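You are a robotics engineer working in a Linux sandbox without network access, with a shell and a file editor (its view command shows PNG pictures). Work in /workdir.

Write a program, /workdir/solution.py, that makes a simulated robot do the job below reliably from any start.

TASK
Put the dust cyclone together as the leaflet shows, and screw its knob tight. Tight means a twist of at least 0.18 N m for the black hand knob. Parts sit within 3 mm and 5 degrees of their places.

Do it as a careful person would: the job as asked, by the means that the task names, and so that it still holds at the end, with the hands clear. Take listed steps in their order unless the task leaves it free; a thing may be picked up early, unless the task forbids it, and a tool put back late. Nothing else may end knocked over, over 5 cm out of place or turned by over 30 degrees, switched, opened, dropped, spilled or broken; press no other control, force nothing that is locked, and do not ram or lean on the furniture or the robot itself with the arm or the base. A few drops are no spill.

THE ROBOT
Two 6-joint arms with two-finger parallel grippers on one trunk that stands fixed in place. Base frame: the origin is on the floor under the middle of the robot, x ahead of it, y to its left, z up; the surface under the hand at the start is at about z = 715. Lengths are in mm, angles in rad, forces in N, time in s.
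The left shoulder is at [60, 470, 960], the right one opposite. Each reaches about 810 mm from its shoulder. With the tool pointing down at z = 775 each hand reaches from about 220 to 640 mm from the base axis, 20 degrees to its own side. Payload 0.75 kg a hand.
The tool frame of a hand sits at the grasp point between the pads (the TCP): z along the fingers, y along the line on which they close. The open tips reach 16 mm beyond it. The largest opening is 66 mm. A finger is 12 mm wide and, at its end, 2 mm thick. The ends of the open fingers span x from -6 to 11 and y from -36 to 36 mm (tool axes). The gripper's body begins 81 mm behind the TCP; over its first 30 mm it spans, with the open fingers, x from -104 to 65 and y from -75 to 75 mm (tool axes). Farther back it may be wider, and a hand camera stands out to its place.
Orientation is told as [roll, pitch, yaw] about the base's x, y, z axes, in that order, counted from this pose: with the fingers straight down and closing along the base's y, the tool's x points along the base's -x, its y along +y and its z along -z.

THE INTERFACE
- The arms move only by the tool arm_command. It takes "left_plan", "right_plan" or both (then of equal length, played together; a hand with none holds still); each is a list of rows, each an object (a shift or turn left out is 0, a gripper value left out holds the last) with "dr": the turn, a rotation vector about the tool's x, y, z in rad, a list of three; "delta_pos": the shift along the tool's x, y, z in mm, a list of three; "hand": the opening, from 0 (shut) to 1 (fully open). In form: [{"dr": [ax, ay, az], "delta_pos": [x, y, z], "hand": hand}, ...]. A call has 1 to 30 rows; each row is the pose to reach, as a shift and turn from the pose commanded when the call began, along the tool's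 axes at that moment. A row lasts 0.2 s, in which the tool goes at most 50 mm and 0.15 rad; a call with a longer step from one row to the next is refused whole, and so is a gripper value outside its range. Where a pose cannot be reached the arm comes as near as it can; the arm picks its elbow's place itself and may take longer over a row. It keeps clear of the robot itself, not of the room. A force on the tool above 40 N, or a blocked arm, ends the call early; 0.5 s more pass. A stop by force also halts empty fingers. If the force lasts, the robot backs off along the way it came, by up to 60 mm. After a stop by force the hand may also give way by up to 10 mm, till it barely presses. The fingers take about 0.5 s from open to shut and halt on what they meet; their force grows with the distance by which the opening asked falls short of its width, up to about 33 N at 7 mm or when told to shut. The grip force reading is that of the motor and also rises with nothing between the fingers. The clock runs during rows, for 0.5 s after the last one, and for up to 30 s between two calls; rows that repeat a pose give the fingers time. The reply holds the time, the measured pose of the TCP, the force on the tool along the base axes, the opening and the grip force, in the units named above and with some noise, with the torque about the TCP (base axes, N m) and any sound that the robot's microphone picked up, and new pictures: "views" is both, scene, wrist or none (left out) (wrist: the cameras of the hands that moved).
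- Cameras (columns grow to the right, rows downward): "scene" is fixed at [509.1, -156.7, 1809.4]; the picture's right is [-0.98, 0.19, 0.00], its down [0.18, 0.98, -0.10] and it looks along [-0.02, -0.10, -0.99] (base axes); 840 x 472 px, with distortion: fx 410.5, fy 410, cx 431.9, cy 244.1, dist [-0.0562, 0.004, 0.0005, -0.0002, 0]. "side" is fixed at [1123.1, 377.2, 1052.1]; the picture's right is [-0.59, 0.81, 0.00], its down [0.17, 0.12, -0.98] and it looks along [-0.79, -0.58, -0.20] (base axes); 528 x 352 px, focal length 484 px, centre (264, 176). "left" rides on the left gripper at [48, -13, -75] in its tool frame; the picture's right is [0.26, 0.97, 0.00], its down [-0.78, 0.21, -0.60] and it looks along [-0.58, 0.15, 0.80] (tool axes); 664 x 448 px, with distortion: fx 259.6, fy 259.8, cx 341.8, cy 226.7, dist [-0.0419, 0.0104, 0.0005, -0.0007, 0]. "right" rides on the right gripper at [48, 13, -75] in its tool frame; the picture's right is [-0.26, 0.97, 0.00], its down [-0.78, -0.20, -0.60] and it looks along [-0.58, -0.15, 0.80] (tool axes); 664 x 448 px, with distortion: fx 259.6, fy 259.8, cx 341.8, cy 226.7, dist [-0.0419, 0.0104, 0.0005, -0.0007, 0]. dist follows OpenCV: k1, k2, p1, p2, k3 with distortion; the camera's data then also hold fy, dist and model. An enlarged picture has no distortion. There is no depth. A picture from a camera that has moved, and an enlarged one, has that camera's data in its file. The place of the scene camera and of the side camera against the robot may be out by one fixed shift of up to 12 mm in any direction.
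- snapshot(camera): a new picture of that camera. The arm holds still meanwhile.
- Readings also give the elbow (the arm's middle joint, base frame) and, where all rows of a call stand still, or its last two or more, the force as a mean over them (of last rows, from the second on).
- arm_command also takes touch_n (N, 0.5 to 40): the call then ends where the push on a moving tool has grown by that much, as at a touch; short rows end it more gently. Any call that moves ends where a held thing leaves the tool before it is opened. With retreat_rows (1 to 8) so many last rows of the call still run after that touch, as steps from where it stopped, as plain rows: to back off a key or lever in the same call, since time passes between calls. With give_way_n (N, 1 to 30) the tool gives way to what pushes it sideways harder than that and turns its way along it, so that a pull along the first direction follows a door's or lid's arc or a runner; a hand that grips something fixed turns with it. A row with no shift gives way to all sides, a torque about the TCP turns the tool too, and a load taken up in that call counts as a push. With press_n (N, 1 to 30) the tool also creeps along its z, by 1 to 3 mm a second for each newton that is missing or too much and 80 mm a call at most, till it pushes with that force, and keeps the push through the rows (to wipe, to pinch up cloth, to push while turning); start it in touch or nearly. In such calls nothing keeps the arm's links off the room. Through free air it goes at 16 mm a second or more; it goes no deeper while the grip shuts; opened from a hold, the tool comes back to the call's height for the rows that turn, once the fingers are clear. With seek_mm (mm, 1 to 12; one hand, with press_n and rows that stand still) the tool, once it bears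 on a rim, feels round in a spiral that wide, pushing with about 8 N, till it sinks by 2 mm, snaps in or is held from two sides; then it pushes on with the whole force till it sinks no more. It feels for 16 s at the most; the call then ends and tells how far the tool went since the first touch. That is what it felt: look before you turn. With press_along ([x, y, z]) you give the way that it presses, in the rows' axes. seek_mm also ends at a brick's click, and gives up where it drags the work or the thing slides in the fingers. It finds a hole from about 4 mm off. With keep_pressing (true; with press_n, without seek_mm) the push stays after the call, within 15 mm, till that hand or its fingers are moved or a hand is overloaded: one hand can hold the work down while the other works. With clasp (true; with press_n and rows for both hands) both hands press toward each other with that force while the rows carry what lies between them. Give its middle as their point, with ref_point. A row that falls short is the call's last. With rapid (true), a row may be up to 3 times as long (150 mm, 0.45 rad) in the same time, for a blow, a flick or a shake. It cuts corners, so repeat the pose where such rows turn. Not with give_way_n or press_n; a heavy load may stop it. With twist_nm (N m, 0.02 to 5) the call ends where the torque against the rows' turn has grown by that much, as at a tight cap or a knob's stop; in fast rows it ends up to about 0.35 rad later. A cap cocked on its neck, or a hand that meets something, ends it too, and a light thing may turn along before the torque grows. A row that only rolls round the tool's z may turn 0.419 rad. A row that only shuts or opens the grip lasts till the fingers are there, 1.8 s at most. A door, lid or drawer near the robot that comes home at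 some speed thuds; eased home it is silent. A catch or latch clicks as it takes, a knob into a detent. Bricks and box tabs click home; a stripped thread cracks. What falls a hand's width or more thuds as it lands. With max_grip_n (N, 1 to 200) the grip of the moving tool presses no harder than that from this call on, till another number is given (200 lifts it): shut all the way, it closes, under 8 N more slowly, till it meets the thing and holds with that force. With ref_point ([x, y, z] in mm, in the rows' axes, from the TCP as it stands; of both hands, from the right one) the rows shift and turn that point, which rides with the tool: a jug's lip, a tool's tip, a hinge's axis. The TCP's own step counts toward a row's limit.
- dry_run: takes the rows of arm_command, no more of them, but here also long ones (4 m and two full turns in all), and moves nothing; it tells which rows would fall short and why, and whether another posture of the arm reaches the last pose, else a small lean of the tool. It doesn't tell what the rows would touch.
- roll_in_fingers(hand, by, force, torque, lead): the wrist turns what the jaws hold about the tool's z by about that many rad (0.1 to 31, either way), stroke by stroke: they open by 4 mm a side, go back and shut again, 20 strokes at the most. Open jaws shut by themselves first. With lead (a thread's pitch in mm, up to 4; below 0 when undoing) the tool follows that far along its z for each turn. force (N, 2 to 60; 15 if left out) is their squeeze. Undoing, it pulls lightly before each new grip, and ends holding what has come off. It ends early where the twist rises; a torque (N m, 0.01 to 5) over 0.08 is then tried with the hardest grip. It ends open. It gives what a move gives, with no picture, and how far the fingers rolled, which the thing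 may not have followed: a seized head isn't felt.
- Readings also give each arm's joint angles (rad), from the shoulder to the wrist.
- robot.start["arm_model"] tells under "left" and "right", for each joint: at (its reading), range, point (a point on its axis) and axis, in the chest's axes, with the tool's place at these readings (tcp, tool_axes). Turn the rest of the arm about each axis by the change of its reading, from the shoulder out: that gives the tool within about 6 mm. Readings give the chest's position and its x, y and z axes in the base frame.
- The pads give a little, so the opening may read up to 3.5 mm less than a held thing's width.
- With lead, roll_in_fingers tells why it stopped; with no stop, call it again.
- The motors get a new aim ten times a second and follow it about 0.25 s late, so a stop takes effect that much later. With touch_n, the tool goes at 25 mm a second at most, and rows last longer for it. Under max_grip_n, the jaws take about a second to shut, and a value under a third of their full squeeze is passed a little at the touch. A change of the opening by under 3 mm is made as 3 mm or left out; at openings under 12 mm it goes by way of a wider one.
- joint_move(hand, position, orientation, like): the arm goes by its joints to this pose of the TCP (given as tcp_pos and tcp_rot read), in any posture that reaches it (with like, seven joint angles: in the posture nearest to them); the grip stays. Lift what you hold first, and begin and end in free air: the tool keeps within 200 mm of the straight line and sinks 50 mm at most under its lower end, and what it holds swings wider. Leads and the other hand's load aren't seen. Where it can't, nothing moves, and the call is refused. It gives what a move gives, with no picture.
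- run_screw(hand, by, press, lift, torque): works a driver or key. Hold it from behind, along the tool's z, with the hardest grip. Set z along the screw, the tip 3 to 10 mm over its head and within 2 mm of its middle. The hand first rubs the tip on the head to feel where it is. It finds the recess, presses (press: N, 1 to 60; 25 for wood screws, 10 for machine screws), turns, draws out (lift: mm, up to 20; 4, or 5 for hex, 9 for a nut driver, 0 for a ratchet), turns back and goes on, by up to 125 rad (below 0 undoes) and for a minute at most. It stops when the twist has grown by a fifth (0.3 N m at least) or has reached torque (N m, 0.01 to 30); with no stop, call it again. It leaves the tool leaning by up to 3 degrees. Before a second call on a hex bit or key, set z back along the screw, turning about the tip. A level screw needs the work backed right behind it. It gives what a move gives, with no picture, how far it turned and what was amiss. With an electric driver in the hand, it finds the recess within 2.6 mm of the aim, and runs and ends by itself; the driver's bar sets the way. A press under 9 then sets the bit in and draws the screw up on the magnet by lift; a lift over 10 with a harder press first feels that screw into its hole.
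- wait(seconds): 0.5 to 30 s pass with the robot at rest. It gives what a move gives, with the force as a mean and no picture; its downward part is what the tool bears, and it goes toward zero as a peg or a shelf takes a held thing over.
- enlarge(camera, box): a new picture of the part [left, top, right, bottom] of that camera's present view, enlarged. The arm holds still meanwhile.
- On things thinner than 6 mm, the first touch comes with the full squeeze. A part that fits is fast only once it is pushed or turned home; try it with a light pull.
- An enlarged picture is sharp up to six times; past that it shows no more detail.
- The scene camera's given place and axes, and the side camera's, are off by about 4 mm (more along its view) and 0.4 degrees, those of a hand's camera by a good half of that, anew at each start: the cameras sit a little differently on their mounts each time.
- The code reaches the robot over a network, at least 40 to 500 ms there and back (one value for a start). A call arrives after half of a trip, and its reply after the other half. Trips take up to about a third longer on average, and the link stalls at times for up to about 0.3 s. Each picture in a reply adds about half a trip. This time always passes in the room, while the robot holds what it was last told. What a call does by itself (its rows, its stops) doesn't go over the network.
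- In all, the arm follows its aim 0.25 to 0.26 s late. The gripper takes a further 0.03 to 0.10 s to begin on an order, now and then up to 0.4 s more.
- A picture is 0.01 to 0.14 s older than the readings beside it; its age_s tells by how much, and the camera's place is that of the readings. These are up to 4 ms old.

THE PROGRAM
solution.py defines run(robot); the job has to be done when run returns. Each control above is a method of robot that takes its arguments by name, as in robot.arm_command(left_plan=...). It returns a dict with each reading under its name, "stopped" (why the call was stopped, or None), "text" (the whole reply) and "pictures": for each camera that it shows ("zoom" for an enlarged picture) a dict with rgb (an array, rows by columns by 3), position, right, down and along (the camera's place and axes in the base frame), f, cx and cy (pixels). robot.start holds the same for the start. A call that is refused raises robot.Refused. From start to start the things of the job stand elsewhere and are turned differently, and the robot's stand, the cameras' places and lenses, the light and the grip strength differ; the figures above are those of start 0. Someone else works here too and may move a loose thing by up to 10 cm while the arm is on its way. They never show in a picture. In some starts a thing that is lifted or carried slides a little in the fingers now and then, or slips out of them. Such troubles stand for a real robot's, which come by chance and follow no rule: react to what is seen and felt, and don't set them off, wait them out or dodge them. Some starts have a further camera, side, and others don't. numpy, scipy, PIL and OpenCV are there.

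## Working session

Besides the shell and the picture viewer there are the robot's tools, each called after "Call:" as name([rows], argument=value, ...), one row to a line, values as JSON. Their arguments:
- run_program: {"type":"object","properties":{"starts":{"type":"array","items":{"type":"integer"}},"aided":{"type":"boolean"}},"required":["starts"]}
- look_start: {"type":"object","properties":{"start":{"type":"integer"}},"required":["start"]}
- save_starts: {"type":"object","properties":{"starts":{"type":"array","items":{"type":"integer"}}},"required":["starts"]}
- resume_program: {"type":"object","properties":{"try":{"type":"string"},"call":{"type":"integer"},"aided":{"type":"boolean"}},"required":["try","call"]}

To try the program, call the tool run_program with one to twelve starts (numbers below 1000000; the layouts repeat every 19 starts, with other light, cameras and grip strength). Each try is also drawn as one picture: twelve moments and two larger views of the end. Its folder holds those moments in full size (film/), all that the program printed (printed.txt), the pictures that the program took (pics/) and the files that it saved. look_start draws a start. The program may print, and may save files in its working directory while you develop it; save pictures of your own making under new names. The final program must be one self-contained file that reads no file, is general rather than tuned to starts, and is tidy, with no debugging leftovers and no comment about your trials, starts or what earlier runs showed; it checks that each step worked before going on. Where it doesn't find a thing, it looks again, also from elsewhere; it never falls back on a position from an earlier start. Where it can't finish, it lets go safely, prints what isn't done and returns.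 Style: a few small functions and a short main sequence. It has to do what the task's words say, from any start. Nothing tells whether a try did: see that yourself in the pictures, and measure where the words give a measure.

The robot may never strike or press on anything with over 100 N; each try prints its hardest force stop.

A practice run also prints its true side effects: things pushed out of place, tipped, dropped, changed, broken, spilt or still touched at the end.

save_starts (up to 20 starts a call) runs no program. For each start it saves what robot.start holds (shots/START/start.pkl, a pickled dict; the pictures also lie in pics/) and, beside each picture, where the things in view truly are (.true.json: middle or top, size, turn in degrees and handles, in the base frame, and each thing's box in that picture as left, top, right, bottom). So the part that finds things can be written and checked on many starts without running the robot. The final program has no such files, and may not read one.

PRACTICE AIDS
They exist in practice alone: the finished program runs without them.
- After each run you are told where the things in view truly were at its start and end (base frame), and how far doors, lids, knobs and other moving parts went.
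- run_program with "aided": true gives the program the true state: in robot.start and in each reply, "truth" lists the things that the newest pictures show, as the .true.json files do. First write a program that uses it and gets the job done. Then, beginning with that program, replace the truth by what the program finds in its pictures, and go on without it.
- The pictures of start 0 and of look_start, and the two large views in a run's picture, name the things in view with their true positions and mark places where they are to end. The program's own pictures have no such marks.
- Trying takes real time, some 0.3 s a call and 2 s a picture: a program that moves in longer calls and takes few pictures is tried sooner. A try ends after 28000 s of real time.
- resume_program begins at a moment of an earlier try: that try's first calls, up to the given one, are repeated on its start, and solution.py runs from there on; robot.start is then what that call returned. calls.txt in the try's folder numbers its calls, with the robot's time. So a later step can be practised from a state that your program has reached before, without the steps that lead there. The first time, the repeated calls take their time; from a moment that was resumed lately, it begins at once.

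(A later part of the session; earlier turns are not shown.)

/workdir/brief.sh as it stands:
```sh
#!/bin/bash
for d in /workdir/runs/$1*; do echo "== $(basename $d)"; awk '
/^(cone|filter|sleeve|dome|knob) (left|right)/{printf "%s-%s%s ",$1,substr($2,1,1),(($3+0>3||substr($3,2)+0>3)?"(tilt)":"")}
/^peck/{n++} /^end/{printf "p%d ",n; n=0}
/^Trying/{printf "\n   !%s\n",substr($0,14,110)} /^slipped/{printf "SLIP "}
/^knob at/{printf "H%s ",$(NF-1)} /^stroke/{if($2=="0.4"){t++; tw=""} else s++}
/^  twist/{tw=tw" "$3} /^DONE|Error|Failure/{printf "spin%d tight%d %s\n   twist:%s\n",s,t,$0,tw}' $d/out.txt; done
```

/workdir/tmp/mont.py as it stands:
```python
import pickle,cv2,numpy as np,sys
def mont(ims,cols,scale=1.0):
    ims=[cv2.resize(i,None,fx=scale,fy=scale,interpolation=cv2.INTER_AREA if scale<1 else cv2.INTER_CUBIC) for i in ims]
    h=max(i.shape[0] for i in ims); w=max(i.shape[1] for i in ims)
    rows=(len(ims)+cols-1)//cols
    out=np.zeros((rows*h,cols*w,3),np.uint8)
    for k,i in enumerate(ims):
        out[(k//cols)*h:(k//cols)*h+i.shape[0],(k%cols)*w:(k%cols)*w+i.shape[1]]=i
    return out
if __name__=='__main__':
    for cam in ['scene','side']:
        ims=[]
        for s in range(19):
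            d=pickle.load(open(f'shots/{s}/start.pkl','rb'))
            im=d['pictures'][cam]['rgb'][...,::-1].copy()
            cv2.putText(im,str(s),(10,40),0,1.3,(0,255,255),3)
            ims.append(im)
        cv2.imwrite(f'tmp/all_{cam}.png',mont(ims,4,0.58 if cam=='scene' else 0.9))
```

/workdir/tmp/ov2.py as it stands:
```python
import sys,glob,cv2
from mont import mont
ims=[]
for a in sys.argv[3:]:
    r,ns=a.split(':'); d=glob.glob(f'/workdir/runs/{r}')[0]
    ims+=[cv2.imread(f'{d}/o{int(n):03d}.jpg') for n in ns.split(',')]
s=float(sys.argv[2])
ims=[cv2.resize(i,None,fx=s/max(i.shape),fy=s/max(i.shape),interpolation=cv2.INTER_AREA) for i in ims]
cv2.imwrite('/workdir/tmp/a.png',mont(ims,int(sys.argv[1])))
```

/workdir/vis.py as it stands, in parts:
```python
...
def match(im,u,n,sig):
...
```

Call:
run_program(starts=[107,108,109,110,111,112,113,114,115,116,117,118])

```text
start 107: the program ran to its end; ended at 699 s after 443 calls; force stops 0; side effects: none; picture: runs/039_start107/film.png
truly, at the start (base frame, mm): orange cone middle [335.0, 72.0, 749.0], turned -117.0 degrees; pleated filter middle [425.0, 111.0, 753.0], turned -56.0 degrees; mesh sleeve middle [441.0, 28.0, 753.0], turned 16.0 degrees; clear dome middle [453.0, -221.0, 774.0], turned -10.0 degrees; black hand knob middle [323.0, 185.0, 737.0], turned 76.0 degrees; cyclone foot middle [404.0, -70.0, 797.0], turned -90.0 degrees; grey job board middle [385.0, -70.0, 729.0], turned -90.0 degrees; black hand vacuum plug middle [595.0, -100.0, 734.0], turned -25.0 degrees
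truly, at the end (base frame, mm): orange cone middle [421.0, -75.0, 755.0], turned -126.0 degrees; pleated filter middle [421.0, -75.0, 803.0], turned -11.0 degrees; mesh sleeve middle [421.0, -75.0, 803.0], turned 20.0 degrees; clear dome middle [422.0, -76.0, 808.0], turned 6.0 degrees; black hand knob middle [421.0, -75.0, 866.0], turned 144.0 degrees; cyclone leaflet middle [400.0, -605.0, 848.0], turned -92.0 degrees; hand vacuum cord middle [576.0, -375.0, 721.0]; hand vacuum switch middle [761.0, -400.0, 864.0], turned to -11.0 degrees (shut -11.0, open 11.0); silver hand vacuum middle [684.0, -393.0, 797.0], turned 85.0 degrees; cyclone foot middle [402.0, -74.0, 797.0], turned -95.0 degrees; dust cup release button middle [762.0, -374.0, 826.0], slid to -0.0 (shut 0.0, open 3.0)
truly, parts that move: dust cup release button slides from 0 (shut) to 3 (open) mm: -0 at the start, -0 to -0 on the way, -0 at the end; hand vacuum switch turns from -11 (shut) to 11 (open) degrees: -11 at the start, -11 to -11 on the way, -11 at the end

start 108: the program ran to its end; ended at 640 s after 444 calls; force stops 0; side effects: none; picture: runs/039_start108/film.png
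truly, at the start (base frame, mm): orange cone middle [336.0, 244.0, 737.0], turned 176.0 degrees; pleated filter middle [428.0, 124.0, 753.0], turned 40.0 degrees; mesh sleeve middle [372.0, -170.0, 753.0], turned 67.0 degrees; clear dome middle [350.0, -286.0, 774.0], turned 143.0 degrees; black hand knob middle [418.0, 19.0, 737.0], turned -95.0 degrees; cyclone foot middle [354.0, -70.0, 797.0], turned -90.0 degrees; grey job board middle [335.0, -70.0, 729.0], turned -90.0 degrees; black hand vacuum plug middle [545.0, -100.0, 734.0], turned -25.0 degrees; hand vacuum cord middle [526.0, -375.0, 721.0]
truly, at the end (base frame, mm): orange cone middle [371.0, -75.0, 755.0], turned 10.0 degrees; pleated filter middle [371.0, -75.0, 803.0], turned 75.0 degrees; mesh sleeve middle [372.0, -75.0, 803.0], turned 66.0 degrees; clear dome middle [371.0, -75.0, 808.0], turned 93.0 degrees; black hand knob middle [371.0, -75.0, 865.0], turned -153.0 degrees; cyclone leaflet middle [332.0, -614.0, 848.0], turned -85.0 degrees; hand vacuum cord middle [526.0, -375.0, 721.0]; hand vacuum switch middle [711.0, -400.0, 864.0], turned to -11.0 degrees (shut -11.0, open 11.0); silver hand vacuum middle [634.0, -393.0, 797.0], turned 85.0 degrees; dust cup release button middle [712.0, -374.0, 826.0], slid to -0.0 (shut 0.0, open 3.0); yellow desk fan middle [698.0, -602.0, 862.0], turned 89.0 degrees; fan rotor middle [714.0, -602.0, 870.0], turned to -0.0 degrees (shut 0.0, open 360.0); cyclone foot middle [352.0, -74.0, 797.0], turned -95.0 degrees
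truly, parts that move: dust cup release button slides from 0 (shut) to 3 (open) mm: -0 at the start, -0 to -0 on the way, -0 at the end; hand vacuum switch turns from -11 (shut) to 11 (open) degrees: -11 at the start, -11 to -11 on the way, -11 at the end; fan rotor turns from 0 (shut) to 360 (open) degrees: -0 at the start, -0 to -0 on the way, -0 at the end

start 109: the program ran to its end; ended at 1427 s after 803 calls; force stops 0; side effects: none; picture: runs/039_start109/film.png
truly, at the start (base frame, mm): orange cone middle [368.0, 148.0, 749.0], turned -78.0 degrees; pleated filter middle [507.0, 122.0, 748.0], turned 138.0 degrees; mesh sleeve middle [323.0, -214.0, 753.0], turned -166.0 degrees; clear dome middle [427.0, -293.0, 774.0], turned 14.0 degrees; black hand knob middle [401.0, 218.0, 725.0], turned -134.0 degrees; cyclone foot middle [404.0, -70.0, 797.0], turned -90.0 degrees; grey job board middle [385.0, -70.0, 729.0], turned -90.0 degrees; black hand vacuum plug middle [595.0, -100.0, 734.0], turned -25.0 degrees; grit crumb by the sockets middle [637.0, 162.0, 718.0], turned -30.0 degrees
truly, at the end (base frame, mm): orange cone middle [421.0, -73.0, 755.0], turned -24.0 degrees; pleated filter middle [421.0, -73.0, 803.0], turned 72.0 degrees; mesh sleeve middle [421.0, -73.0, 803.0], turned -171.0 degrees; clear dome middle [421.0, -73.0, 808.0], turned -134.0 degrees; black hand knob middle [401.0, 218.0, 725.0], turned -134.0 degrees; cyclone foot middle [402.0, -71.0, 797.0], turned -94.0 degrees; grey job board middle [386.0, -69.0, 729.0], turned -90.0 degrees; black hand vacuum plug middle [595.0, -100.0, 734.0], turned -25.0 degrees; grit crumb middle [678.0, -16.0, 718.0], turned 107.0 degrees; grit crumb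 middle [676.0, 11.0, 718.0], turned -130.0 degrees; grit crumb middle [677.0, 25.0, 718.0], turned 71.0 degrees; grit crumb middle [704.0, 6.0, 718.0], turned -119.0 degrees; grit crumb middle [702.0, 27.0, 717.0], turned 108.0 degrees; grit crumb by the sockets middle [637.0, 162.0, 718.0], turned -30.0 degrees; hand vacuum cord middle [576.0, -375.0, 721.0]; steel parts dish middle [700.0, 175.0, 723.0], turned 94.0 degrees
truly, parts that move: dust cup release button slides from 0 (shut) to 3 (open) mm: -0 at the start, -0 to -0 on the way, -0 at the end; hand vacuum switch turns from -11 (shut) to 11 (open) degrees: -11 at the start, -11 to -11 on the way, -11 at the end
Failure('too many attempts')

start 110: the program ran to its end; ended at 581 s after 421 calls; force stops 0; side effects: none; picture: runs/039_start110/film.png
truly, at the start (base frame, mm): orange cone middle [281.0, 68.0, 749.0], turned -155.0 degrees; pleated filter middle [301.0, 182.0, 753.0], turned 158.0 degrees; mesh sleeve middle [363.0, -178.0, 753.0], turned -98.0 degrees; clear dome middle [289.0, -288.0, 774.0], turned -174.0 degrees; black hand knob middle [366.0, 69.0, 737.0], turned -143.0 degrees; hand vacuum cord middle [476.0, -375.0, 721.0]; hand vacuum switch middle [661.0, -400.0, 864.0], turned to -11.0 degrees (shut -11.0, open 11.0); cyclone foot middle [304.0, -70.0, 797.0], turned -90.0 degrees; dust cup release button middle [662.0, -374.0, 826.0], slid to -0.0 (shut 0.0, open 3.0); black hand vacuum plug middle [495.0, -100.0, 734.0], turned -25.0 degrees; silver hand vacuum middle [584.0, -393.0, 797.0], turned 85.0 degrees; grey job board middle [285.0, -70.0, 729.0], turned -90.0 degrees; cyclone leaflet middle [282.0, -584.0, 848.0], turned -91.0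 degrees; grit crumb by the sockets middle [536.0, 94.0, 717.0], turned 55.0 degrees; grit crumb by the sockets middle [539.0, 123.0, 718.0], turned 22.0 degrees; fan speed knob middle [720.0, -544.0, 975.0], turned to 0.0 degrees (shut 0.0, open 100.0)
truly, at the end (base frame, mm): orange cone middle [322.0, -76.0, 755.0], turned -57.0 degrees; pleated filter middle [322.0, -76.0, 803.0], turned -128.0 degrees; mesh sleeve middle [322.0, -76.0, 803.0], turned -89.0 degrees; clear dome middle [322.0, -75.0, 808.0], turned -172.0 degrees; black hand knob middle [322.0, -76.0, 866.0], turned -132.0 degrees; hand vacuum switch middle [661.0, -400.0, 864.0], turned to -11.0 degrees (shut -11.0, open 11.0); cyclone leaflet middle [282.0, -584.0, 848.0], turned -91.0 degrees; hand vacuum cord middle [476.0, -375.0, 721.0]; silver hand vacuum middle [584.0, -393.0, 797.0], turned 85.0 degrees; dust cup release button middle [662.0, -374.0, 826.0], slid to -0.0 (shut 0.0, open 3.0); fan speed knob middle [720.0, -544.0, 975.0], turned to 0.0 degrees (shut 0.0, open 100.0); yellow desk fan middle [648.0, -602.0, 862.0], turned 89.0 degrees; fan rotor middle [664.0, -602.0, 870.0], turned to -0.0 degrees (shut 0.0, open 360.0); fan front grille middle [705.0, -602.0, 870.0], turned 89.0 degrees
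truly, parts that move: hand vacuum switch turns from -11 (shut) to 11 (open) degrees: -11 at the start, -11 to -11 on the way, -11 at the end; dust cup release button slides from 0 (shut) to 3 (open) mm: -0 at the start, -0 to -0 on the way, -0 at the end; fan speed knob turns from 0 (shut) to 100 (open) degrees: 0 at the start, 0 to 0 on the way, 0 at the end; fan rotor turns from 0 (shut) to 360 (open) degrees: -0 at the start, -0 to -0 on the way, -0 at the end

start 111: the program ran to its end; ended at 850 s after 527 calls; force stops 0; side effects: none; picture: runs/039_start111/film.png
truly, at the start (base frame, mm): orange cone middle [498.0, 42.0, 749.0], turned -21.0 degrees; pleated filter middle [420.0, 126.0, 753.0], turned 144.0 degrees; mesh sleeve middle [369.0, -290.0, 753.0], turned 28.0 degrees; clear dome middle [498.0, -251.0, 774.0], turned 104.0 degrees; black hand knob middle [559.0, 155.0, 732.0], turned -90.0 degrees; cyclone foot middle [454.0, -70.0, 797.0], turned -90.0 degrees; grey job board middle [435.0, -70.0, 729.0], turned -90.0 degrees
truly, at the end (base frame, mm): orange cone middle [466.0, -72.0, 755.0], turned 13.0 degrees; pleated filter middle [466.0, -72.0, 803.0], turned -162.0 degrees; mesh sleeve middle [467.0, -72.0, 803.0], turned 157.0 degrees; clear dome middle [466.0, -72.0, 808.0], turned 142.0 degrees; black hand knob middle [466.0, -72.0, 865.0], turned -139.0 degrees; cyclone leaflet middle [438.0, -570.0, 848.0], turned -91.0 degrees; hand vacuum cord middle [626.0, -375.0, 721.0]
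truly, parts that move: dust cup release button slides from 0 (shut) to 3 (open) mm: -0 at the start, -0 to -0 on the way, -0 at the end; hand vacuum switch turns from -11 (shut) to 11 (open) degrees: -11 at the start, -11 to -11 on the way, -11 at the end

start 112: the program ran to its end; ended at 553 s after 391 calls; force stops 0; side effects: none; picture: runs/039_start112/film.png
truly, at the start (base frame, mm): orange cone middle [410.0, 70.0, 749.0], turned 94.0 degrees; pleated filter middle [335.0, 213.0, 753.0], turned 10.0 degrees; mesh sleeve middle [395.0, -120.0, 753.0], turned 4.0 degrees; clear dome middle [365.0, -225.0, 774.0], turned -90.0 degrees; black hand knob middle [384.0, 135.0, 737.0], turned -119.0 degrees; cyclone foot middle [354.0, -20.0, 797.0], turned -90.0 degrees; grey job board middle [335.0, -20.0, 729.0], turned -90.0 degrees; hand vacuum cord middle [526.0, -325.0, 721.0]; black hand vacuum plug middle [545.0, -50.0, 734.0], turned -25.0 degrees; silver hand vacuum middle [634.0, -343.0, 797.0], turned 85.0 degrees; hand vacuum switch middle [711.0, -350.0, 864.0], turned to -11.0 degrees (shut -11.0, open 11.0); steel parts dish middle [650.0, 225.0, 723.0], turned 94.0 degrees; dust cup release button middle [712.0, -324.0, 826.0], slid to -0.0 (shut 0.0, open 3.0); grit crumb middle [626.0, 61.0, 718.0], turned -130.0 degrees; cyclone leaflet middle [342.0, -550.0, 848.0], turned -96.0 degrees
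truly, at the end (base frame, mm): orange cone middle [374.0, -27.0, 756.0], turned 93.0 degrees; pleated filter middle [375.0, -27.0, 804.0], turned -91.0 degrees; mesh sleeve middle [376.0, -27.0, 804.0], turned 2.0 degrees; clear dome middle [375.0, -27.0, 809.0], turned -8.0 degrees; black hand knob middle [376.0, -27.0, 866.0], turned 162.0 degrees; cyclone leaflet middle [342.0, -550.0, 848.0], turned -96.0 degrees; hand vacuum cord middle [526.0, -325.0, 721.0]; hand vacuum switch middle [711.0, -350.0, 864.0], turned to -11.0 degrees (shut -11.0, open 11.0); silver hand vacuum middle [634.0, -343.0, 797.0], turned 85.0 degrees; yellow desk fan middle [698.0, -552.0, 862.0], turned 89.0 degrees; dust cup release button middle [712.0, -324.0, 826.0], slid to -0.0 (shut 0.0, open 3.0); fan rotor middle [714.0, -552.0, 870.0], turned to -0.0 degrees (shut 0.0, open 360.0); fan front grille middle [755.0, -552.0, 870.0], turned 89.0 degrees
truly, parts that move: hand vacuum switch turns from -11 (shut) to 11 (open) degrees: -11 at the start, -11 to -11 on the way, -11 at the end; dust cup release button slides from 0 (shut) to 3 (open) mm: -0 at the start, -0 to -0 on the way, -0 at the end; fan rotor turns from 0 (shut) to 360 (open) degrees: -0 at the start, -0 to -0 on the way, -0 at the end

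start 113: the program ran to its end; ended at 676 s after 470 calls; force stops 0; side effects: none; picture: runs/039_start113/film.png
truly, at the start (base frame, mm): orange cone middle [350.0, 145.0, 749.0], turned -90.0 degrees; pleated filter middle [432.0, 288.0, 753.0], turned 69.0 degrees; mesh sleeve middle [326.0, 229.0, 753.0], turned -37.0 degrees; clear dome middle [433.0, -139.0, 774.0], turned -175.0 degrees; black hand knob middle [503.0, 98.0, 728.0], turned -172.0 degrees; cyclone foot middle [403.0, 30.0, 797.0], turned -90.0 degrees; grey job board middle [385.0, 30.0, 729.0], turned -90.0 degrees; black hand vacuum plug middle [595.0, 0.0, 734.0], turned -25.0 degrees; hand vacuum cord middle [576.0, -275.0, 721.0]
truly, at the end (base frame, mm): orange cone middle [416.0, 26.0, 755.0], turned -79.0 degrees; pleated filter middle [416.0, 26.0, 803.0], turned 43.0 degrees; mesh sleeve middle [415.0, 26.0, 803.0], turned 16.0 degrees; clear dome middle [416.0, 26.0, 808.0], turned -124.0 degrees; black hand knob middle [416.0, 26.0, 865.0], turned 132.0 degrees; cyclone leaflet middle [408.0, -490.0, 848.0], turned -89.0 degrees; hand vacuum cord middle [576.0, -275.0, 721.0]; yellow desk fan middle [748.0, -501.0, 862.0], turned 90.0 degrees; hand vacuum switch middle [761.0, -300.0, 864.0], turned to -11.0 degrees (shut -11.0, open 11.0); silver hand vacuum middle [684.0, -293.0, 797.0], turned 85.0 degrees; fan rotor middle [764.0, -501.0, 870.0], turned to -0.0 degrees (shut 0.0, open 360.0)
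truly, parts that move: dust cup release button slides from 0 (shut) to 3 (open) mm: -0 at the start, -0 to -0 on the way, -0 at the end; hand vacuum switch turns from -11 (shut) to 11 (open) degrees: -11 at the start, -11 to -11 on the way, -11 at the end; fan rotor turns from 0 (shut) to 360 (open) degrees: -0 at the start, -0 to -0 on the way, -0 at the end

start 114: the program ran to its end; ended at 579 s after 453 calls; force stops 0; side effects: none; picture: runs/039_start114/film.png
truly, at the start (base frame, mm): orange cone middle [433.0, -69.0, 749.0], turned 72.0 degrees; pleated filter middle [345.0, 125.0, 753.0], turned -142.0 degrees; mesh sleeve middle [317.0, -124.0, 753.0], turned 132.0 degrees; clear dome middle [415.0, -175.0, 774.0], turned -90.0 degrees; black hand knob middle [485.0, 173.0, 737.0], turned 76.0 degrees; cyclone foot middle [404.0, 30.0, 797.0], turned -90.0 degrees; grey job board middle [385.0, 30.0, 729.0], turned -90.0 degrees; hand vacuum cord middle [576.0, -275.0, 721.0]; black hand vacuum plug middle [595.0, 0.0, 734.0], turned -25.0 degrees; cyclone leaflet middle [372.0, -509.0, 848.0], turned -90.0 degrees
truly, at the end (base frame, mm): orange cone middle [419.0, 24.0, 756.0], turned 71.0 degrees; pleated filter middle [420.0, 24.0, 804.0], turned -152.0 degrees; mesh sleeve middle [420.0, 25.0, 804.0], turned 128.0 degrees; clear dome middle [420.0, 25.0, 809.0], turned -8.0 degrees; black hand knob middle [421.0, 24.0, 866.0], turned 42.0 degrees; cyclone leaflet middle [372.0, -509.0, 848.0], turned -90.0 degrees; hand vacuum cord middle [576.0, -275.0, 721.0]; yellow desk fan middle [748.0, -502.0, 862.0], turned 89.0 degrees; hand vacuum switch middle [761.0, -300.0, 864.0], turned to -11.0 degrees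 (shut -11.0, open 11.0); silver hand vacuum middle [684.0, -293.0, 797.0], turned 85.0 degrees; fan rotor middle [764.0, -502.0, 870.0], turned to -0.0 degrees (shut 0.0, open 360.0); fan speed knob middle [820.0, -444.0, 975.0], turned to 0.0 degrees (shut 0.0, open 100.0)
truly, parts that move: hand vacuum switch turns from -11 (shut) to 11 (open) degrees: -11 at the start, -11 to -11 on the way, -11 at the end; fan rotor turns from 0 (shut) to 360 (open) degrees: -0 at the start, -0 to -0 on the way, -0 at the end; fan speed knob turns from 0 (shut) to 100 (open) degrees: 0 at the start, 0 to 0 on the way, 0 at the end

start 115: the program ran to its end; ended at 659 s after 506 calls; force stops 0; side effects: none; picture: runs/039_start115/film.png
truly, at the start (base frame, mm): orange cone middle [406.0, 209.0, 749.0], turned -123.0 degrees; pleated filter middle [308.0, 223.0, 753.0], turned -71.0 degrees; mesh sleeve middle [345.0, -80.0, 753.0], turned -90.0 degrees; clear dome middle [339.0, -182.0, 774.0], turned 110.0 degrees; black hand knob middle [489.0, 196.0, 737.0], turned 155.0 degrees; cyclone foot middle [404.0, 30.0, 797.0], turned -90.0 degrees; grey job board middle [385.0, 30.0, 729.0], turned -90.0 degrees
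truly, at the end (base frame, mm): orange cone middle [423.0, 26.0, 755.0], turned 169.0 degrees; pleated filter middle [423.0, 26.0, 803.0], turned 2.0 degrees; mesh sleeve middle [423.0, 25.0, 803.0], turned -80.0 degrees; clear dome middle [423.0, 25.0, 808.0], turned -162.0 degrees; black hand knob middle [422.0, 26.0, 865.0], turned 117.0 degrees; cyclone leaflet middle [389.0, -515.0, 848.0], turned -91.0 degrees; hand vacuum cord middle [576.0, -275.0, 721.0]; yellow desk fan middle [748.0, -502.0, 862.0], turned 89.0 degrees; hand vacuum switch middle [761.0, -300.0, 864.0], turned to -11.0 degrees (shut -11.0, open 11.0); silver hand vacuum middle [684.0, -293.0, 797.0], turned 85.0 degrees; fan rotor middle [764.0, -502.0, 870.0], turned to -0.0 degrees (shut 0.0, open 360.0); fan speed knob middle [820.0, -444.0, 975.0], turned to 0.0 degrees (shut 0.0, open 100.0)
truly, parts that move: dust cup release button slides from 0 (shut) to 3 (open) mm: -0 at the start, -0 to -0 on the way, -0 at the end; fan rotor turns from 0 (shut) to 360 (open) degrees: -0 at the start, -0 to -0 on the way, -0 at the end; fan speed knob turns from 0 (shut) to 100 (open) degrees: 0 at the start, 0 to 0 on the way, 0 at the end; hand vacuum switch turns from -11 (shut) to 11 (open) degrees: -11 at the start, -11 to -11 on the way, -11 at the end

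start 116: the program ran to its end; ended at 688 s after 447 calls; force stops 0; side effects: none; picture: runs/039_start116/film.png
truly, at the start (base frame, mm): orange cone middle [397.0, 164.0, 749.0], turned -156.0 degrees; pleated filter middle [478.0, 213.0, 753.0], turned -97.0 degrees; mesh sleeve middle [313.0, -250.0, 753.0], turned 154.0 degrees; clear dome middle [419.0, -202.0, 774.0], turned 100.0 degrees; black hand knob middle [436.0, 72.0, 737.0], turned 14.0 degrees; cyclone foot middle [404.0, -20.0, 797.0], turned -90.0 degrees; grey job board middle [385.0, -20.0, 729.0], turned -90.0 degrees; black hand vacuum plug middle [595.0, -50.0, 734.0], turned -25.0 degrees; hand vacuum cord middle [576.0, -325.0, 721.0]
truly, at the end (base frame, mm): orange cone middle [421.0, -28.0, 756.0], turned 126.0 degrees; pleated filter middle [422.0, -28.0, 804.0], turned 180.0 degrees; mesh sleeve middle [421.0, -28.0, 804.0], turned 3.0 degrees; clear dome middle [422.0, -27.0, 809.0], turned 142.0 degrees; black hand knob middle [424.0, -26.0, 867.0], turned 14.0 degrees; cyclone leaflet middle [390.0, -560.0, 848.0], turned -87.0 degrees; hand vacuum cord middle [576.0, -325.0, 721.0]; hand vacuum switch middle [761.0, -350.0, 864.0], turned to -11.0 degrees (shut -11.0, open 11.0); silver hand vacuum middle [684.0, -343.0, 797.0], turned 85.0 degrees; yellow desk fan middle [748.0, -552.0, 862.0], turned 89.0 degrees
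truly, parts that move: dust cup release button slides from 0 (shut) to 3 (open) mm: -0 at the start, -0 to -0 on the way, -0 at the end; hand vacuum switch turns from -11 (shut) to 11 (open) degrees: -11 at the start, -11 to -11 on the way, -11 at the end

start 117: the program ran to its end; ended at 712 s after 483 calls; force stops 0; side effects: none; picture: runs/039_start117/film.png
truly, at the start (base frame, mm): orange cone middle [406.0, 91.0, 749.0], turned -7.0 degrees; pleated filter middle [329.0, 164.0, 753.0], turned 50.0 degrees; mesh sleeve middle [267.0, -281.0, 753.0], turned 131.0 degrees; clear dome middle [383.0, -288.0, 774.0], turned 28.0 degrees; black hand knob middle [405.0, -184.0, 737.0], turned -109.0 degrees; cyclone foot middle [354.0, -70.0, 797.0], turned -90.0 degrees; grey job board middle [335.0, -70.0, 729.0], turned -90.0 degrees; black hand vacuum plug middle [545.0, -100.0, 734.0], turned -25.0 degrees; hand vacuum cord middle [526.0, -375.0, 721.0]; cyclone leaflet middle [338.0, -595.0, 848.0], turned -89.0 degrees; steel parts dish middle [650.0, 175.0, 723.0], turned 94.0 degrees
truly, at the end (base frame, mm): orange cone middle [374.0, -76.0, 755.0], turned 37.0 degrees; pleated filter middle [374.0, -76.0, 803.0], turned 135.0 degrees; mesh sleeve middle [374.0, -75.0, 803.0], turned -175.0 degrees; clear dome middle [374.0, -76.0, 808.0], turned -16.0 degrees; black hand knob middle [374.0, -75.0, 866.0], turned -133.0 degrees; cyclone leaflet middle [338.0, -595.0, 848.0], turned -89.0 degrees; hand vacuum cord middle [526.0, -375.0, 721.0]; hand vacuum switch middle [711.0, -400.0, 864.0], turned to -11.0 degrees (shut -11.0, open 11.0); silver hand vacuum middle [634.0, -393.0, 797.0], turned 85.0 degrees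; dust cup release button middle [712.0, -374.0, 826.0], slid to -0.0 (shut 0.0, open 3.0); fan speed knob middle [770.0, -544.0, 975.0], turned to 0.0 degrees (shut 0.0, open 100.0); yellow desk fan middle [698.0, -601.0, 862.0], turned 90.0 degrees; fan rotor middle [714.0, -601.0, 870.0], turned to -0.0 degrees (shut 0.0, open 360.0); cyclone foot middle [354.0, -74.0, 797.0], turned -95.0 degrees
truly, parts that move: dust cup release button slides from 0 (shut) to 3 (open) mm: -0 at the start, -0 to -0 on the way, -0 at the end; hand vacuum switch turns from -11 (shut) to 11 (open) degrees: -11 at the start, -11 to -11 on the way, -11 at the end; fan speed knob turns from 0 (shut) to 100 (open) degrees: 0 at the start, 0 to 0 on the way, 0 at the end; fan rotor turns from 0 (shut) to 360 (open) degrees: -0 at the start, -0 to -0 on the way, -0 at the end

start 118: the program ran to its end; ended at 584 s after 415 calls; force stops 0; side effects: none; picture: runs/039_start118/film.png
truly, at the start (base frame, mm): orange cone middle [320.0, 13.0, 749.0], turned 103.0 degrees; pleated filter middle [477.0, 121.0, 753.0], turned -40.0 degrees; mesh sleeve middle [333.0, -217.0, 753.0], turned 71.0 degrees; clear dome middle [368.0, -337.0, 774.0], turned -174.0 degrees; black hand knob middle [437.0, 24.0, 737.0], turned -105.0 degrees; cyclone foot middle [404.0, -120.0, 797.0], turned -90.0 degrees; grey job board middle [385.0, -120.0, 729.0], turned -90.0 degrees; hand vacuum cord middle [576.0, -425.0, 721.0]; black hand vacuum plug middle [595.0, -150.0, 734.0], turned -25.0 degrees; cyclone leaflet middle [396.0, -638.0, 848.0], turned -91.0 degrees
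truly, at the end (base frame, mm): orange cone middle [420.0, -125.0, 755.0], turned 71.0 degrees; pleated filter middle [420.0, -125.0, 803.0], turned -118.0 degrees; mesh sleeve middle [419.0, -125.0, 803.0], turned 64.0 degrees; clear dome middle [420.0, -125.0, 808.0], turned -117.0 degrees; black hand knob middle [421.0, -125.0, 866.0], turned -132.0 degrees; cyclone leaflet middle [396.0, -638.0, 848.0], turned -91.0 degrees; hand vacuum cord middle [576.0, -425.0, 721.0]; cyclone foot middle [401.0, -124.0, 797.0], turned -95.0 degrees; hand vacuum switch middle [761.0, -450.0, 864.0], turned to -11.0 degrees (shut -11.0, open 11.0); grey job board middle [385.0, -120.0, 729.0], turned -90.0 degrees; silver hand vacuum middle [684.0, -443.0, 797.0], turned 85.0 degrees
truly, parts that move: dust cup release button slides from 0 (shut) to 3 (open) mm: -0 at the start, -0 to -0 on the way, -0 at the end; hand vacuum switch turns from -11 (shut) to 11 (open) degrees: -11 at the start, -11 to -11 on the way, -11 at the end
```

```bash
cd /workdir; ./brief.sh 039
```

```text
== 039_start107
cone-r 
   ! the cone is no longer where it was.
cone-r p1 filter-l p1 sleeve-r p1 dome-r p1 knob-l p1 H134.4] H127.1] spin7 tight3 DONE
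   twist: 0.08 0.12 0.13 0.14 0.1 0.11 0.15 0.13 0.17 0.08 0.21 0.26 0.26 0.3 0.29 0.35 0.41
== 039_start108
cone-l(tilt) p1 filter-l 
   ! the filter is no longer where it was.
filter-r p1 sleeve-r p1 dome-r p1 knob-l p1 H134.8] H127.1] spin8 tight1 DONE
   twist: 0.08 0.15 0.11 0.15 0.15 0.05 0.11 0.11 0.13 0.13 0.11 0.16 0.2 0.25 0.26 0.3 0.34 0.36 0.42
== 039_start109
cone-l p1 filter-l(tilt) p1 sleeve-r p1 dome-r p1 dome-r p2 dome-r p1 dome-r p1 dome-r 
   ! the right arm was stopped in row 5 (right hand): the held thing left the tool.
dome-r(tilt) p1 dome-r p2 dome-r p1 dome-r p1 dome-r p1 dome-r p2 dome-r p1 dome-r p1 dome-r p1 spin0 tight0     raise Failure("too many attempts")
   twist:
spin0 tight0 job.Failure: too many attempts
   twist:
== 039_start110
cone-r p1 filter-l p1 sleeve-r p1 dome-r p1 knob-l p1 H134.1] H126.6] spin7 tight3 DONE
   twist: 0.06 0.09 0.06 0.08 0.16 0.14 0.15 0.23 0.23 0.28 0.33 0.34 0.37
== 039_start111
cone-l p1 filter-l p1 sleeve-r p1 dome-r p1 knob-l knob-l p1 H134.4] H126.9] spin7 tight5 DONE
   twist: 0.27 0.28 0.26 0.28 0.24 0.19 0.2 0.36 0.41
== 039_start112
cone-l p1 filter-l p1 sleeve-r p1 dome-r p1 knob-l p1 H134.3] H127.4] spin8 tight2 DONE
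   twist: 0.32 0.38 0.42
== 039_start113
cone-l 
   ! the cone is no longer where it was.
cone-l(tilt) 
   ! the cone lies otherwise than it seemed.
cone-l p1 filter-l p1 sleeve-l p1 dome-r p1 knob-l(tilt) p2 H] H126.8] spin7 tight3 DONE
   twist: 0.12 0.13 0.11 0.11 0.15 0.16 0.17 0.16 0.23 0.29 0.26 0.34 0.35 0.34 0.43
== 039_start114
cone-r p1 filter-l p1 sleeve-l p1 dome-r p1 knob-l p1 H134.5] H126.9] spin7 tight4 DONE
   twist: 0.23 0.36 0.43
== 039_start115
cone-l p1 filter-l p1 sleeve-l p1 dome-r p1 knob-l p1 H134.4] H127.1] spin7 tight6 DONE
   twist: 0.11 0.15 0.14 0.16 0.13 0.12 0.12 0.13 0.13 0.15 0.19 0.18 0.22 0.14 0.28 0.26 0.19 0.34 0.35 0.36 0.4
== 039_start116
cone-l p1 filter-l p1 sleeve-r p1 dome-r p1 knob-l p1 H134.5] H127.1] spin7 tight3 DONE
   twist: 0.11 0.13 0.13 0.1 0.16 0.13 0.11 0.15 0.17 0.16 0.19 0.23 0.22 0.27 0.24 0.28 0.34 0.32 0.37 0.42
== 039_start117
cone-l p1 filter-l p1 sleeve-r p2 dome-r p1 knob-r p1 H134.4] H] spin8 tight5 DONE
   twist: 0.16 0.15 0.2 0.25 0.25 0.26 0.33 0.31 0.38 0.43
== 039_start118
cone-r p1 filter-l p1 sleeve-r p1 dome-r p1 knob-r p1 H134.2] H] spin7 tight5 DONE
   twist: 0.23 0.27 0.23 0.24 0.32 0.35 0.37 0.42
```

```bash
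cd /workdir; grep -n 'dome\|^end\|CHECKPOINT\|calib foot\|locate foot\|locate stack' runs/039_start109/out.txt | cut -c1-175 | awk 'NR>8' | head -90
```

```text
17:  calib foot [420.9 -68.2 725.3] [array([0., 0., 0., 0., 0., 0.]), array([ 0. ,  0.1,  0.2,  0.8, -0.1, -2.8])] res [None, array([0.3, 1.1, 0.7])]
21:  [6] locate foot q=0.71 at [432.7 -61.7 724.8] tilt [-2.3 -2.4] moved [11.8  6.4 -0.5] in tool [  0.1  20.8 237.9] 7.0s
22:  calib foot [426.  -73.  725.4] [array([-0.9,  0.1, -0.1,  3. , -0.8,  0.9]), array([-0.7,  0.1,  0.3,  0.8, -0.1, -2.8])] res [array([0., 0., 0.]), array([0.3, 1.1, 0.7])
24:  [7] locate foot q=0.75 at [427.1 -73.4 726.3] tilt [-0.4  0.3] moved [ 1.1 -0.4  0.9] in tool [  9.    6.2 231.5] 1.6s
25:  calib foot [425.7 -72.7 725.1] [array([-1. ,  0. ,  0.1,  3.3, -0.8,  0. ]), array([-0.7,  0.1,  0.3,  0.8, -0.1, -2.8])] res [array([0.3, 0.4, 0.1]), array([0.3, 1.1, 0.
27:  [8] locate foot q=0.68 at [424.1 -73.7 724.7] tilt [0.3 0.1] moved [-1.6 -1.  -0.4] in tool [  8.5   7.9 231.2] 1.5s
28:  calib foot [426.3 -73.2 724.7] [array([-1.1,  0.1,  0.1,  3.3, -1. , -0.2]), array([-0.8,  0.1,  0.3,  0.8, -0.2, -2.8])] res [array([0.6, 0.4, 0.3]), array([0.3, 1. , 0.
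30:  [9] locate foot q=0.72 at [426.7 -73.6 724.4] tilt [-0.1  0. ] moved [ 0.4 -0.4 -0.3] in tool [ -0.4   5.1 239. ] 3.3s
31:  calib foot [426.4 -73.4 724.7] [array([-1.1,  0.1, -0. ,  3.3, -0.9, -0.2]), array([-0.8,  0.1,  0.3,  0.8, -0.2, -2.8])] res [array([0.7, 0.5, 0.3]), array([0.3, 1. , 0.
49:  candidates dome 1 [[537.0, -116.0, 719.0], [502.0, -232.0, 719.0], [523.0, -211.0, 719.0], [328.0, -268.0, 719.0], [360.0, -358.0, 719.0]] 0.4s
50:  [21] recog dome q=0.23 at [ 522.1 -117.3  724.8] tilt [-0.1 -0.2] moved [-14.9  -1.7   6.1] in tool [-210.5   13.3  279.4] 0.3s
51:  [22] recog dome q=0.21 at [ 497.5 -231.   729.7] tilt [0.1 0.8] moved [-4.3  1.  11. ] in tool [-158.9  -91.2  278.1] 0.3s
52:  [23] recog dome q=0.21 at [ 520.3 -198.4  726.6] tilt [0.7 0.3] moved [-2.6 12.3  7.9] in tool [-189.1  -65.2  279.3] 0.2s
53:  [24] recog dome q=0.15 at [ 327.1 -284.8  714.4] tilt [ 0.3 -0.3] moved [ -0.9 -16.6  -4.3] in tool [  18.  -102.4  305.1] 1.0s
54:  [25] recog dome q=0.16 at [ 359.6 -362.   708.3] tilt [0.1 0.3] moved [ -0.6  -4.4 -10.5] in tool [   4.8 -185.1  310.6] 0.2s
74:  candidates dome 1 [[430.0, -301.0, 719.0], [526.0, -120.0, 719.0], [458.0, 153.0, 719.0], [499.0, -233.0, 719.0], [349.0, -349.0, 719.0]] 0.5s
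75:  [41] recog dome q=0.74 at [ 428.3 -297.2  724.7] tilt [-0.2  0.3] moved [-1.6  3.4  6. ] in tool [  -5.1 -123.2  284.6] 0.3s
120:CHECKPOINT  call 131 t 223.2
123:  [70] locate foot q=0.66 at [426.3 -73.4 724.9] tilt [-0.  0.] moved [-0.1 -0.1  0.1] in tool [ 81.7   0.8 174.6] 0.2s
137:end [-0.3  3.8  5.6]
138:CHECKPOINT  call 161 t 280.0
141:CHECKPOINT  call 163 t 281.4
144:  [77] locate stack q=0.68 at [424.8 -71.4 724.6] tilt [-0.  0.] moved [-1.5  2.  -0.3] in tool [ 82.2   0.5 179.7] 0.2s
158:end [ 0.8  0.5 49.2]
159:CHECKPOINT  call 197 t 325.5
162:CHECKPOINT  call 200 t 327.9
167:  [84] locate stack q=0.56 at [424.6 -71.  724.1] tilt [-0.  0.] moved [-0.3  0.4 -0.4] in tool [  2.    1.5 169.4] 0.2s
183:end [ 1.2  0.8 50.9]
184:CHECKPOINT  call 237 t 389.9
187:CHECKPOINT  call 239 t 390.9
188:dome right [ 0.4 10.3 10. ]
190:  [92] locate stack q=0.46 at [424.7 -73.5 720.7] tilt [0. 0.] moved [ 0.1 -2.5 -3.5] in tool [-30.4  -2.6 173.5] 0.2s
193:  [93] recog dome q=0.71 at [ 427.2 -295.5  724.4] tilt [-0.2 -0.2] moved [-1.   1.6 -0.6] in tool [-13.7   2.8 159.3] 0.1s
195:  [94] recog dome q=0.71 at [ 427.  -295.7  724.5] tilt [-0.2 -0.1] moved [-0.2 -0.2  0. ] in tool [-10.7   1.1 125.1] 0.1s
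198:  [95] locate dome q=0.66 at [ 426.2 -295.4  764.7] tilt [-0.1 -0.5] moved [ 0.4  0.2 -0.1] in tool [-12.4   0.5  98.6] 0.1s
201:  [96] locate dome q=0.68 at [427.1 -73.1 882.1] tilt [-0. -0.] moved [ 0.1  0.  -0.1] in tool [-12.4   0.5  98.7] 0.1s
203:  [97] locate dome q=0.65 at [423.7 -73.3 774. ] tilt [ 0.1 -0.2] moved [-0.1 -0.1 -0. ] in tool [-12.5   0.4  98.7] 0.1s
205:end [ 1.   1.4 36.2]
206:CHECKPOINT  call 275 t 449.3
208:  [98] locate dome q=0.65 at [424.3 -74.5 757.6] tilt [0.  0.4] moved [-0.4 -1.   4. ] in tool [-18.2   5.6 151.6] 0.2s
211:  [99] locate dome q=0.75 at [424.2 -71.9 758.3] tilt [0.1 0. ] moved [-0.4  1.6  4.7] in tool [  9.9  -0.5 190.7] 0.1s
212:  [100] recog dome q=0.75 at [424.2 -71.9 758.3] tilt [0.1 0. ] moved [-0.4  1.6  4.7] in tool [  9.9  -0.5 190.7] 0.2s
213:  [101] recog dome q=0.43 at [425.7 -68.5 761.6] tilt [-1.5 -2.9] moved [  1.1   5.  -14.1] in tool [  5.6   0.7 188.7] 10.1s
214:  [102] recog dome q=0.22 at [437.8 -66.7 808.2] tilt [0.1 0.2] moved [13.1  6.8 10.5] in tool [-17.7  -7.1 147.2] 0.2s
215:  [103] recog dome q=0.42 at [424.5 -71.9 826.2] tilt [ 0.1 -0.3] moved [-0.1  1.6  6.5] in tool [-10.9  -1.  126.1] 9.9s
216:  [104] recog dome q=0.43 at [424.3 -72.1 826.6] tilt [0.5 0.2] moved [ -0.4   1.4 -15. ] in tool [-10.8  -0.9 125.6] 9.2s
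217:dome right [0.1 4.9 5. ]
219:  [105] recog dome q=0.71 at [424.2 -71.8 757.7] tilt [0.  0.1] moved [ 0.   0.1 -0.6] in tool [ 10.6  -1.3 161.4] 0.1s
221:  [106] recog dome q=0.71 at [423.8 -71.7 757.7] tilt [0.1 0.1] moved [-0.5  0.1 -0.1] in tool [  9.8  -2.5 126.4] 0.1s
224:  [107] locate dome q=0.68 at [424.5 -73.2 792.5] tilt [-1.1 -0.4] moved [ 2.6  2.1 -0.3] in tool [ 6.9 -0.3 98.5] 0.1s
227:  [108] locate dome q=0.67 at [423.5 -71.9 884.4] tilt [ 0.2 -0.1] moved [-0.1 -0.  -0.2] in tool [ 7.  -0.3 98.7] 0.1s
229:  [109] locate dome q=0.29 at [427.  -72.  792.6] tilt [-1.6 -0.6] moved [-1.6 -3.2  5.8] in tool [10.  -1.1 92.6] 0.1s
230:  [110] locate dome q=0.39 at [418.2 -80.3 785.2] tilt [5.2 5.7] moved [-10.3 -11.6  -1.5] in tool [22.6  0.1 98.9] 4.1s
232:  [111] locate stack q=0.00 at [423.1 -74.6 726.3] tilt [0. 0.] moved [-1.6 -1.1  5.7] in tool [  3.   -3.7 143. ] 0.0s
234:  [112] locate dome q=0.37 at [424.  -72.4 774.6] tilt [-0.2  0. ] moved [ 0.6 -0.1  0.3] in tool [22.1 -0.5 98.7] 0.1s
235:  [113] locate dome q=0.68 at [421.2 -74.8 774.6] tilt [2.2 2.2] moved [-2.1 -2.5  0.3] in tool [25.7  0.  97.9] 3.8s
237:end [ 1.3  1.6 36.7]
238:CHECKPOINT  call 335 t 555.8
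240:  [114] locate dome q=0.70 at [424.  -72.3 758.3] tilt [0.1 0.1] moved [-0.6  1.2  4.6] in tool [ 31.6  -0.4 148.2] 0.2s
243:  [115] locate dome q=0.75 at [424.4 -72.5 758.5] tilt [0.1 0.1] moved [-0.2  1.   4.8] in tool [  9.4  -2.2 189.2] 0.2s
244:  [116] recog dome q=0.75 at [424.4 -72.5 758.5] tilt [0.1 0.1] moved [-0.2  1.   4.8] in tool [  9.4  -2.2 189.2] 0.2s
245:  [117] recog dome q=0.74 at [424.4 -72.5 758.5] tilt [0.1 0.1] moved [ -0.2   1.  -17.2] in tool [  9.4  -2.2 189.2] 0.2s
246:  [118] recog dome q=0.24 at [435.9 -65.1 803.2] tilt [-0.9 -0.4] moved [11.3  8.4  5.5] in tool [-16.6  -5.5 150.5] 0.2s
247:  [119] recog dome q=0.42 at [424.9 -72.2 825.9] tilt [-0.4 -0.3] moved [0.2 1.3 6.3] in tool [-11.3  -2.2 124.9] 10.1s
248:  [120] recog dome q=0.26 at [421.4 -73.4 831. ] tilt [0.4 0.4] moved [ -3.2   0.1 -10.6] in tool [ -9.7  -0.5 119.2] 0.1s
249:dome right [0.2 4.9 5. ]
251:  [121] recog dome q=0.70 at [424.5 -72.3 757.7] tilt [0.  0.1] moved [ 0.1  0.2 -0.8] in tool [ 11.6  -0.3 160.8] 0.2s
253:  [122] recog dome q=0.68 at [424.3 -72.2 757.6] tilt [0.  0.1] moved [-0.2  0.1 -0.1] in tool [ 10.3  -1.7 124.1] 0.2s
256:  [123] locate dome q=0.67 at [425.6 -72.7 791.3] tilt [-1.1 -0.3] moved [ 2.5  1.3 -0.1] in tool [ 9.1 -0.1 98.3] 0.1s
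259:  [124] locate dome q=0.68 at [423.1 -74.  884.8] tilt [0.2 0. ] moved [ 0.  -0.2 -0.2] in tool [ 9.3 -0.3 98.5] 0.1s
261:  [125] locate dome q=0.65 at [425.4 -72.7 776.2] tilt [-0.2 -0.3] moved [-0.   0.2  0.3] in tool [ 9.1 -0.1 98.2] 0.1s
263:end [ 1.5  0.5 36.8]
264:CHECKPOINT  call 379 t 616.9
266:  [126] locate dome q=0.65 at [424.3 -73.6 757.7] tilt [-0.   0.1] moved [-0.3 -0.1  4.1] in tool [  9.1  -0.7 151.6] 0.2s
269:  [127] locate dome q=0.75 at [424.4 -74.  758.3] tilt [0.1 0. ] moved [-0.2 -0.5  4.7] in tool [ 10.4  -1.3 188.9] 0.2s
270:  [128] recog dome q=0.75 at [424.4 -74.  758.3] tilt [0.1 0. ] moved [-0.2 -0.5  4.7] in tool [ 10.4  -1.3 188.9] 0.2s
271:  [129] recog dome q=0.44 at [423.6 -71.3 758.5] tilt [ 0.6 -1.7] moved [ -1.1   2.2 -17.1] in tool [  9.1   1.1 189.1] 10.1s
272:  [130] recog dome q=0.25 at [436.3 -69.7 810.6] tilt [ 0.1 -0.1] moved [11.7  3.8 12.9] in tool [-16.1  -7.4 142.5] 0.2s
273:  [131] recog dome q=0.46 at [424.6 -73.9 826.3] tilt [-0.1  0.1] moved [-0.1 -0.4  6.7] in tool [-10.3  -1.7 124.1] 10.5s
274:  [132] recog dome q=0.25 at [414.7 -78.2 839.6] tilt [ 0.6 -0.3] moved [-9.9 -4.7 -2. ] in tool [ -5.    2.5 108.4] 0.1s
275:dome right [0.1 4.9 5. ]
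277:  [133] recog dome q=0.69 at [424.5 -73.8 757.9] tilt [0.  0.2] moved [ 0.1  0.2 -0.5] in tool [ 11.1   1.2 161.6] 0.2s
279:  [134] recog dome q=0.68 at [424.2 -73.8 757.9] tilt [-0.   0.1] moved [-0.3 -0.   0. ] in tool [ 12.9   1.6 126.5] 0.1s
282:  [135] locate dome q=0.70 at [421.2 -76.9 791.2] tilt [0.6 0.7] moved [ 0.3 -0.4  0. ] in tool [ 9.4  0.6 97.6] 0.1s
285:  [136] locate dome q=0.69 at [427.9 -73.1 887.1] tilt [-0.6 -0.2] moved [-0.1  0.  -0.3] in tool [ 9.4  0.7 97.8] 0.1s
287:  [137] locate dome q=0.68 at [423.8 -74.6 773.1] tilt [0.2 0.2] moved [ 0.1 -0.1  0.3] in tool [ 9.4  0.6 97.6] 0.1s
289:end [ 1.8  0.6 36.7]
290:CHECKPOINT  call 417 t 683.4
292:  [138] locate dome q=0.67 at [425.  -73.8 757.8] tilt [-0.   0.1] moved [ 0.3 -0.3  4.2] in tool [  9.3   0.2 151.9] 0.2s
295:  [139] locate dome q=0.75 at [424.9 -74.  758.3] tilt [0.1 0. ] moved [ 0.2 -0.5  4.7] in tool [ 10.8  -2.2 189.7] 0.2s
```

```bash
cd /workdir; cat > tmp/heights.py <<'E'
import re,glob,collections,numpy as np
np.set_printoptions(suppress=True,precision=1,linewidth=200)
S=collections.defaultdict(list); P=collections.defaultdict(list)
seat=dict(cone=5.5,filter=49,sleeve=49,dome=33,knob=135)
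vec=lambda s: np.array(s.split(),float)
for f in sorted(glob.glob('runs/03[24789]_*/out.txt')):
    mid=None; cur=None; ended=False; seen=set(); last=''
    for l in open(f):
        m=re.match(r'  calib foot \[(.*?)\]',l)
        if m: mid=vec(m[1]); foot=mid; continue
        m=re.match(r'(cone|filter|sleeve|dome|knob) (left|right)',l)
        if m: cur=m[1]; last='plan'; continue
        if l.startswith('end'): ended=True; continue
        if l.startswith('knob at'): cur='screw'
        m=re.match(r'  \[(\d+)\] (locate|recog) (\w+) q=([\d.]+) at \[(.*?)\]',l)
        if not m or cur is None: continue
        q,p=float(m[4]),vec(m[5])
        if ended and m[3]==cur:
            ended=False
            if cur not in seen: P[cur].append((p[2]-mid[2]-seat[cur],p[2]-foot[2]-seat[cur],q,f[5:17],m[1]))
            seen.add(cur)
        elif m[3] in('foot','stack') and q>.33 and last=='plan':
            foot=p; last=''; S[cur].append((p[2]-mid[2],q,f[5:17],m[1]))
for k,v in S.items():
    a=np.array([x[:2] for x in v]); print('stack before',k,len(a),'dz pct',np.percentile(a[:,0],[0,5,25,50,75,95,100]),'q',np.percentile(a[:,1],[0,5,50]).round(2).tolist(),[(round(x[0],1),)+x[1:] for x in v if abs(x[0])>2])
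for k,v in P.items():
    a=np.array([x[:3] for x in v]); print('seated',k,len(a),'vs level',np.percentile(a[:,0],[0,5,50,95,100]),'vs sighted',np.percentile(a[:,1],[0,5,50,95,100]),'q',np.percentile(a[:,2],[0,5,50]).round(2).tolist())
E
python3 tmp/heights.py; cd tmp; python3 ov2.py 3 430 039_start109:84,92,98,99,109,113 | tail -1
```

```text
stack before cone 57 dz pct [-0.8 -0.6 -0.3  0.   0.2  0.7  4.8] q [0.5, 0.56, 0.65] [(np.float64(4.8), 0.53, '032_start63/', '34'), (np.float64(2.6), 0.5, '038_start3/o', '30')]
stack before filter 47 dz pct [-0.8 -0.2 -0.   0.3  0.7  1.2  4.9] q [0.54, 0.58, 0.65] [(np.float64(4.9), 0.54, '032_start63/', '41'), (np.float64(3.4), 0.59, '038_start3/o', '41')]
stack before sleeve 47 dz pct [-1.8 -0.7 -0.4 -0.2  0.2  0.9  1.2] q [0.5, 0.52, 0.58] []
stack before dome 44 dz pct [-13.2  -4.8  -0.3  -0.1   0.2   1.1   1.3] q [0.36, 0.41, 0.48] [(np.float64(-2.9), 0.46, '034_start93/', '62'), (np.float64(-4.9), 0.36, '037_start103', '48'), (np.float64(-5.2), 0.41, '037_start99/', '47'), (np.float64(-4.0), 0.46, '039_start109', '92'), (np.float64(-13.2), 0.38, '039_start110', '62')]
stack before knob 44 dz pct [-0.5 -0.2  0.3  0.5  0.9  1.2  4.9] q [0.62, 0.64, 0.76] [(np.float64(4.9), 0.62, '032_start63/', '62')]
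seated cone 44 vs level [-0.3  0.3  1.2  5.5  7. ] vs sighted [0.1 0.3 1.3 2.7 7.3] q [0.0, 0.66, 0.74]
seated filter 44 vs level [-1.2 -0.8  0.   1.1  4.7] vs sighted [-1.5 -1.3 -0.2  0.4  0.6] q [0.57, 0.57, 0.64]
seated sleeve 44 vs level [-3.3  0.   0.8  1.6  1.7] vs sighted [-2.9 -0.1  0.9  1.8  2.3] q [0.47, 0.65, 0.71]
seated dome 44 vs level [-0.3 -0.1  0.5  1.3  1.5] vs sighted [-1.1 -0.5  0.7  4.8 14. ] q [0.63, 0.65, 0.69]
seated knob 43 vs level [-0.6 -0.6  0.1  0.8  5.4] vs sighted [-1.  -0.9 -0.5 -0.   0.5] q [0.54, 0.58, 0.65]
```

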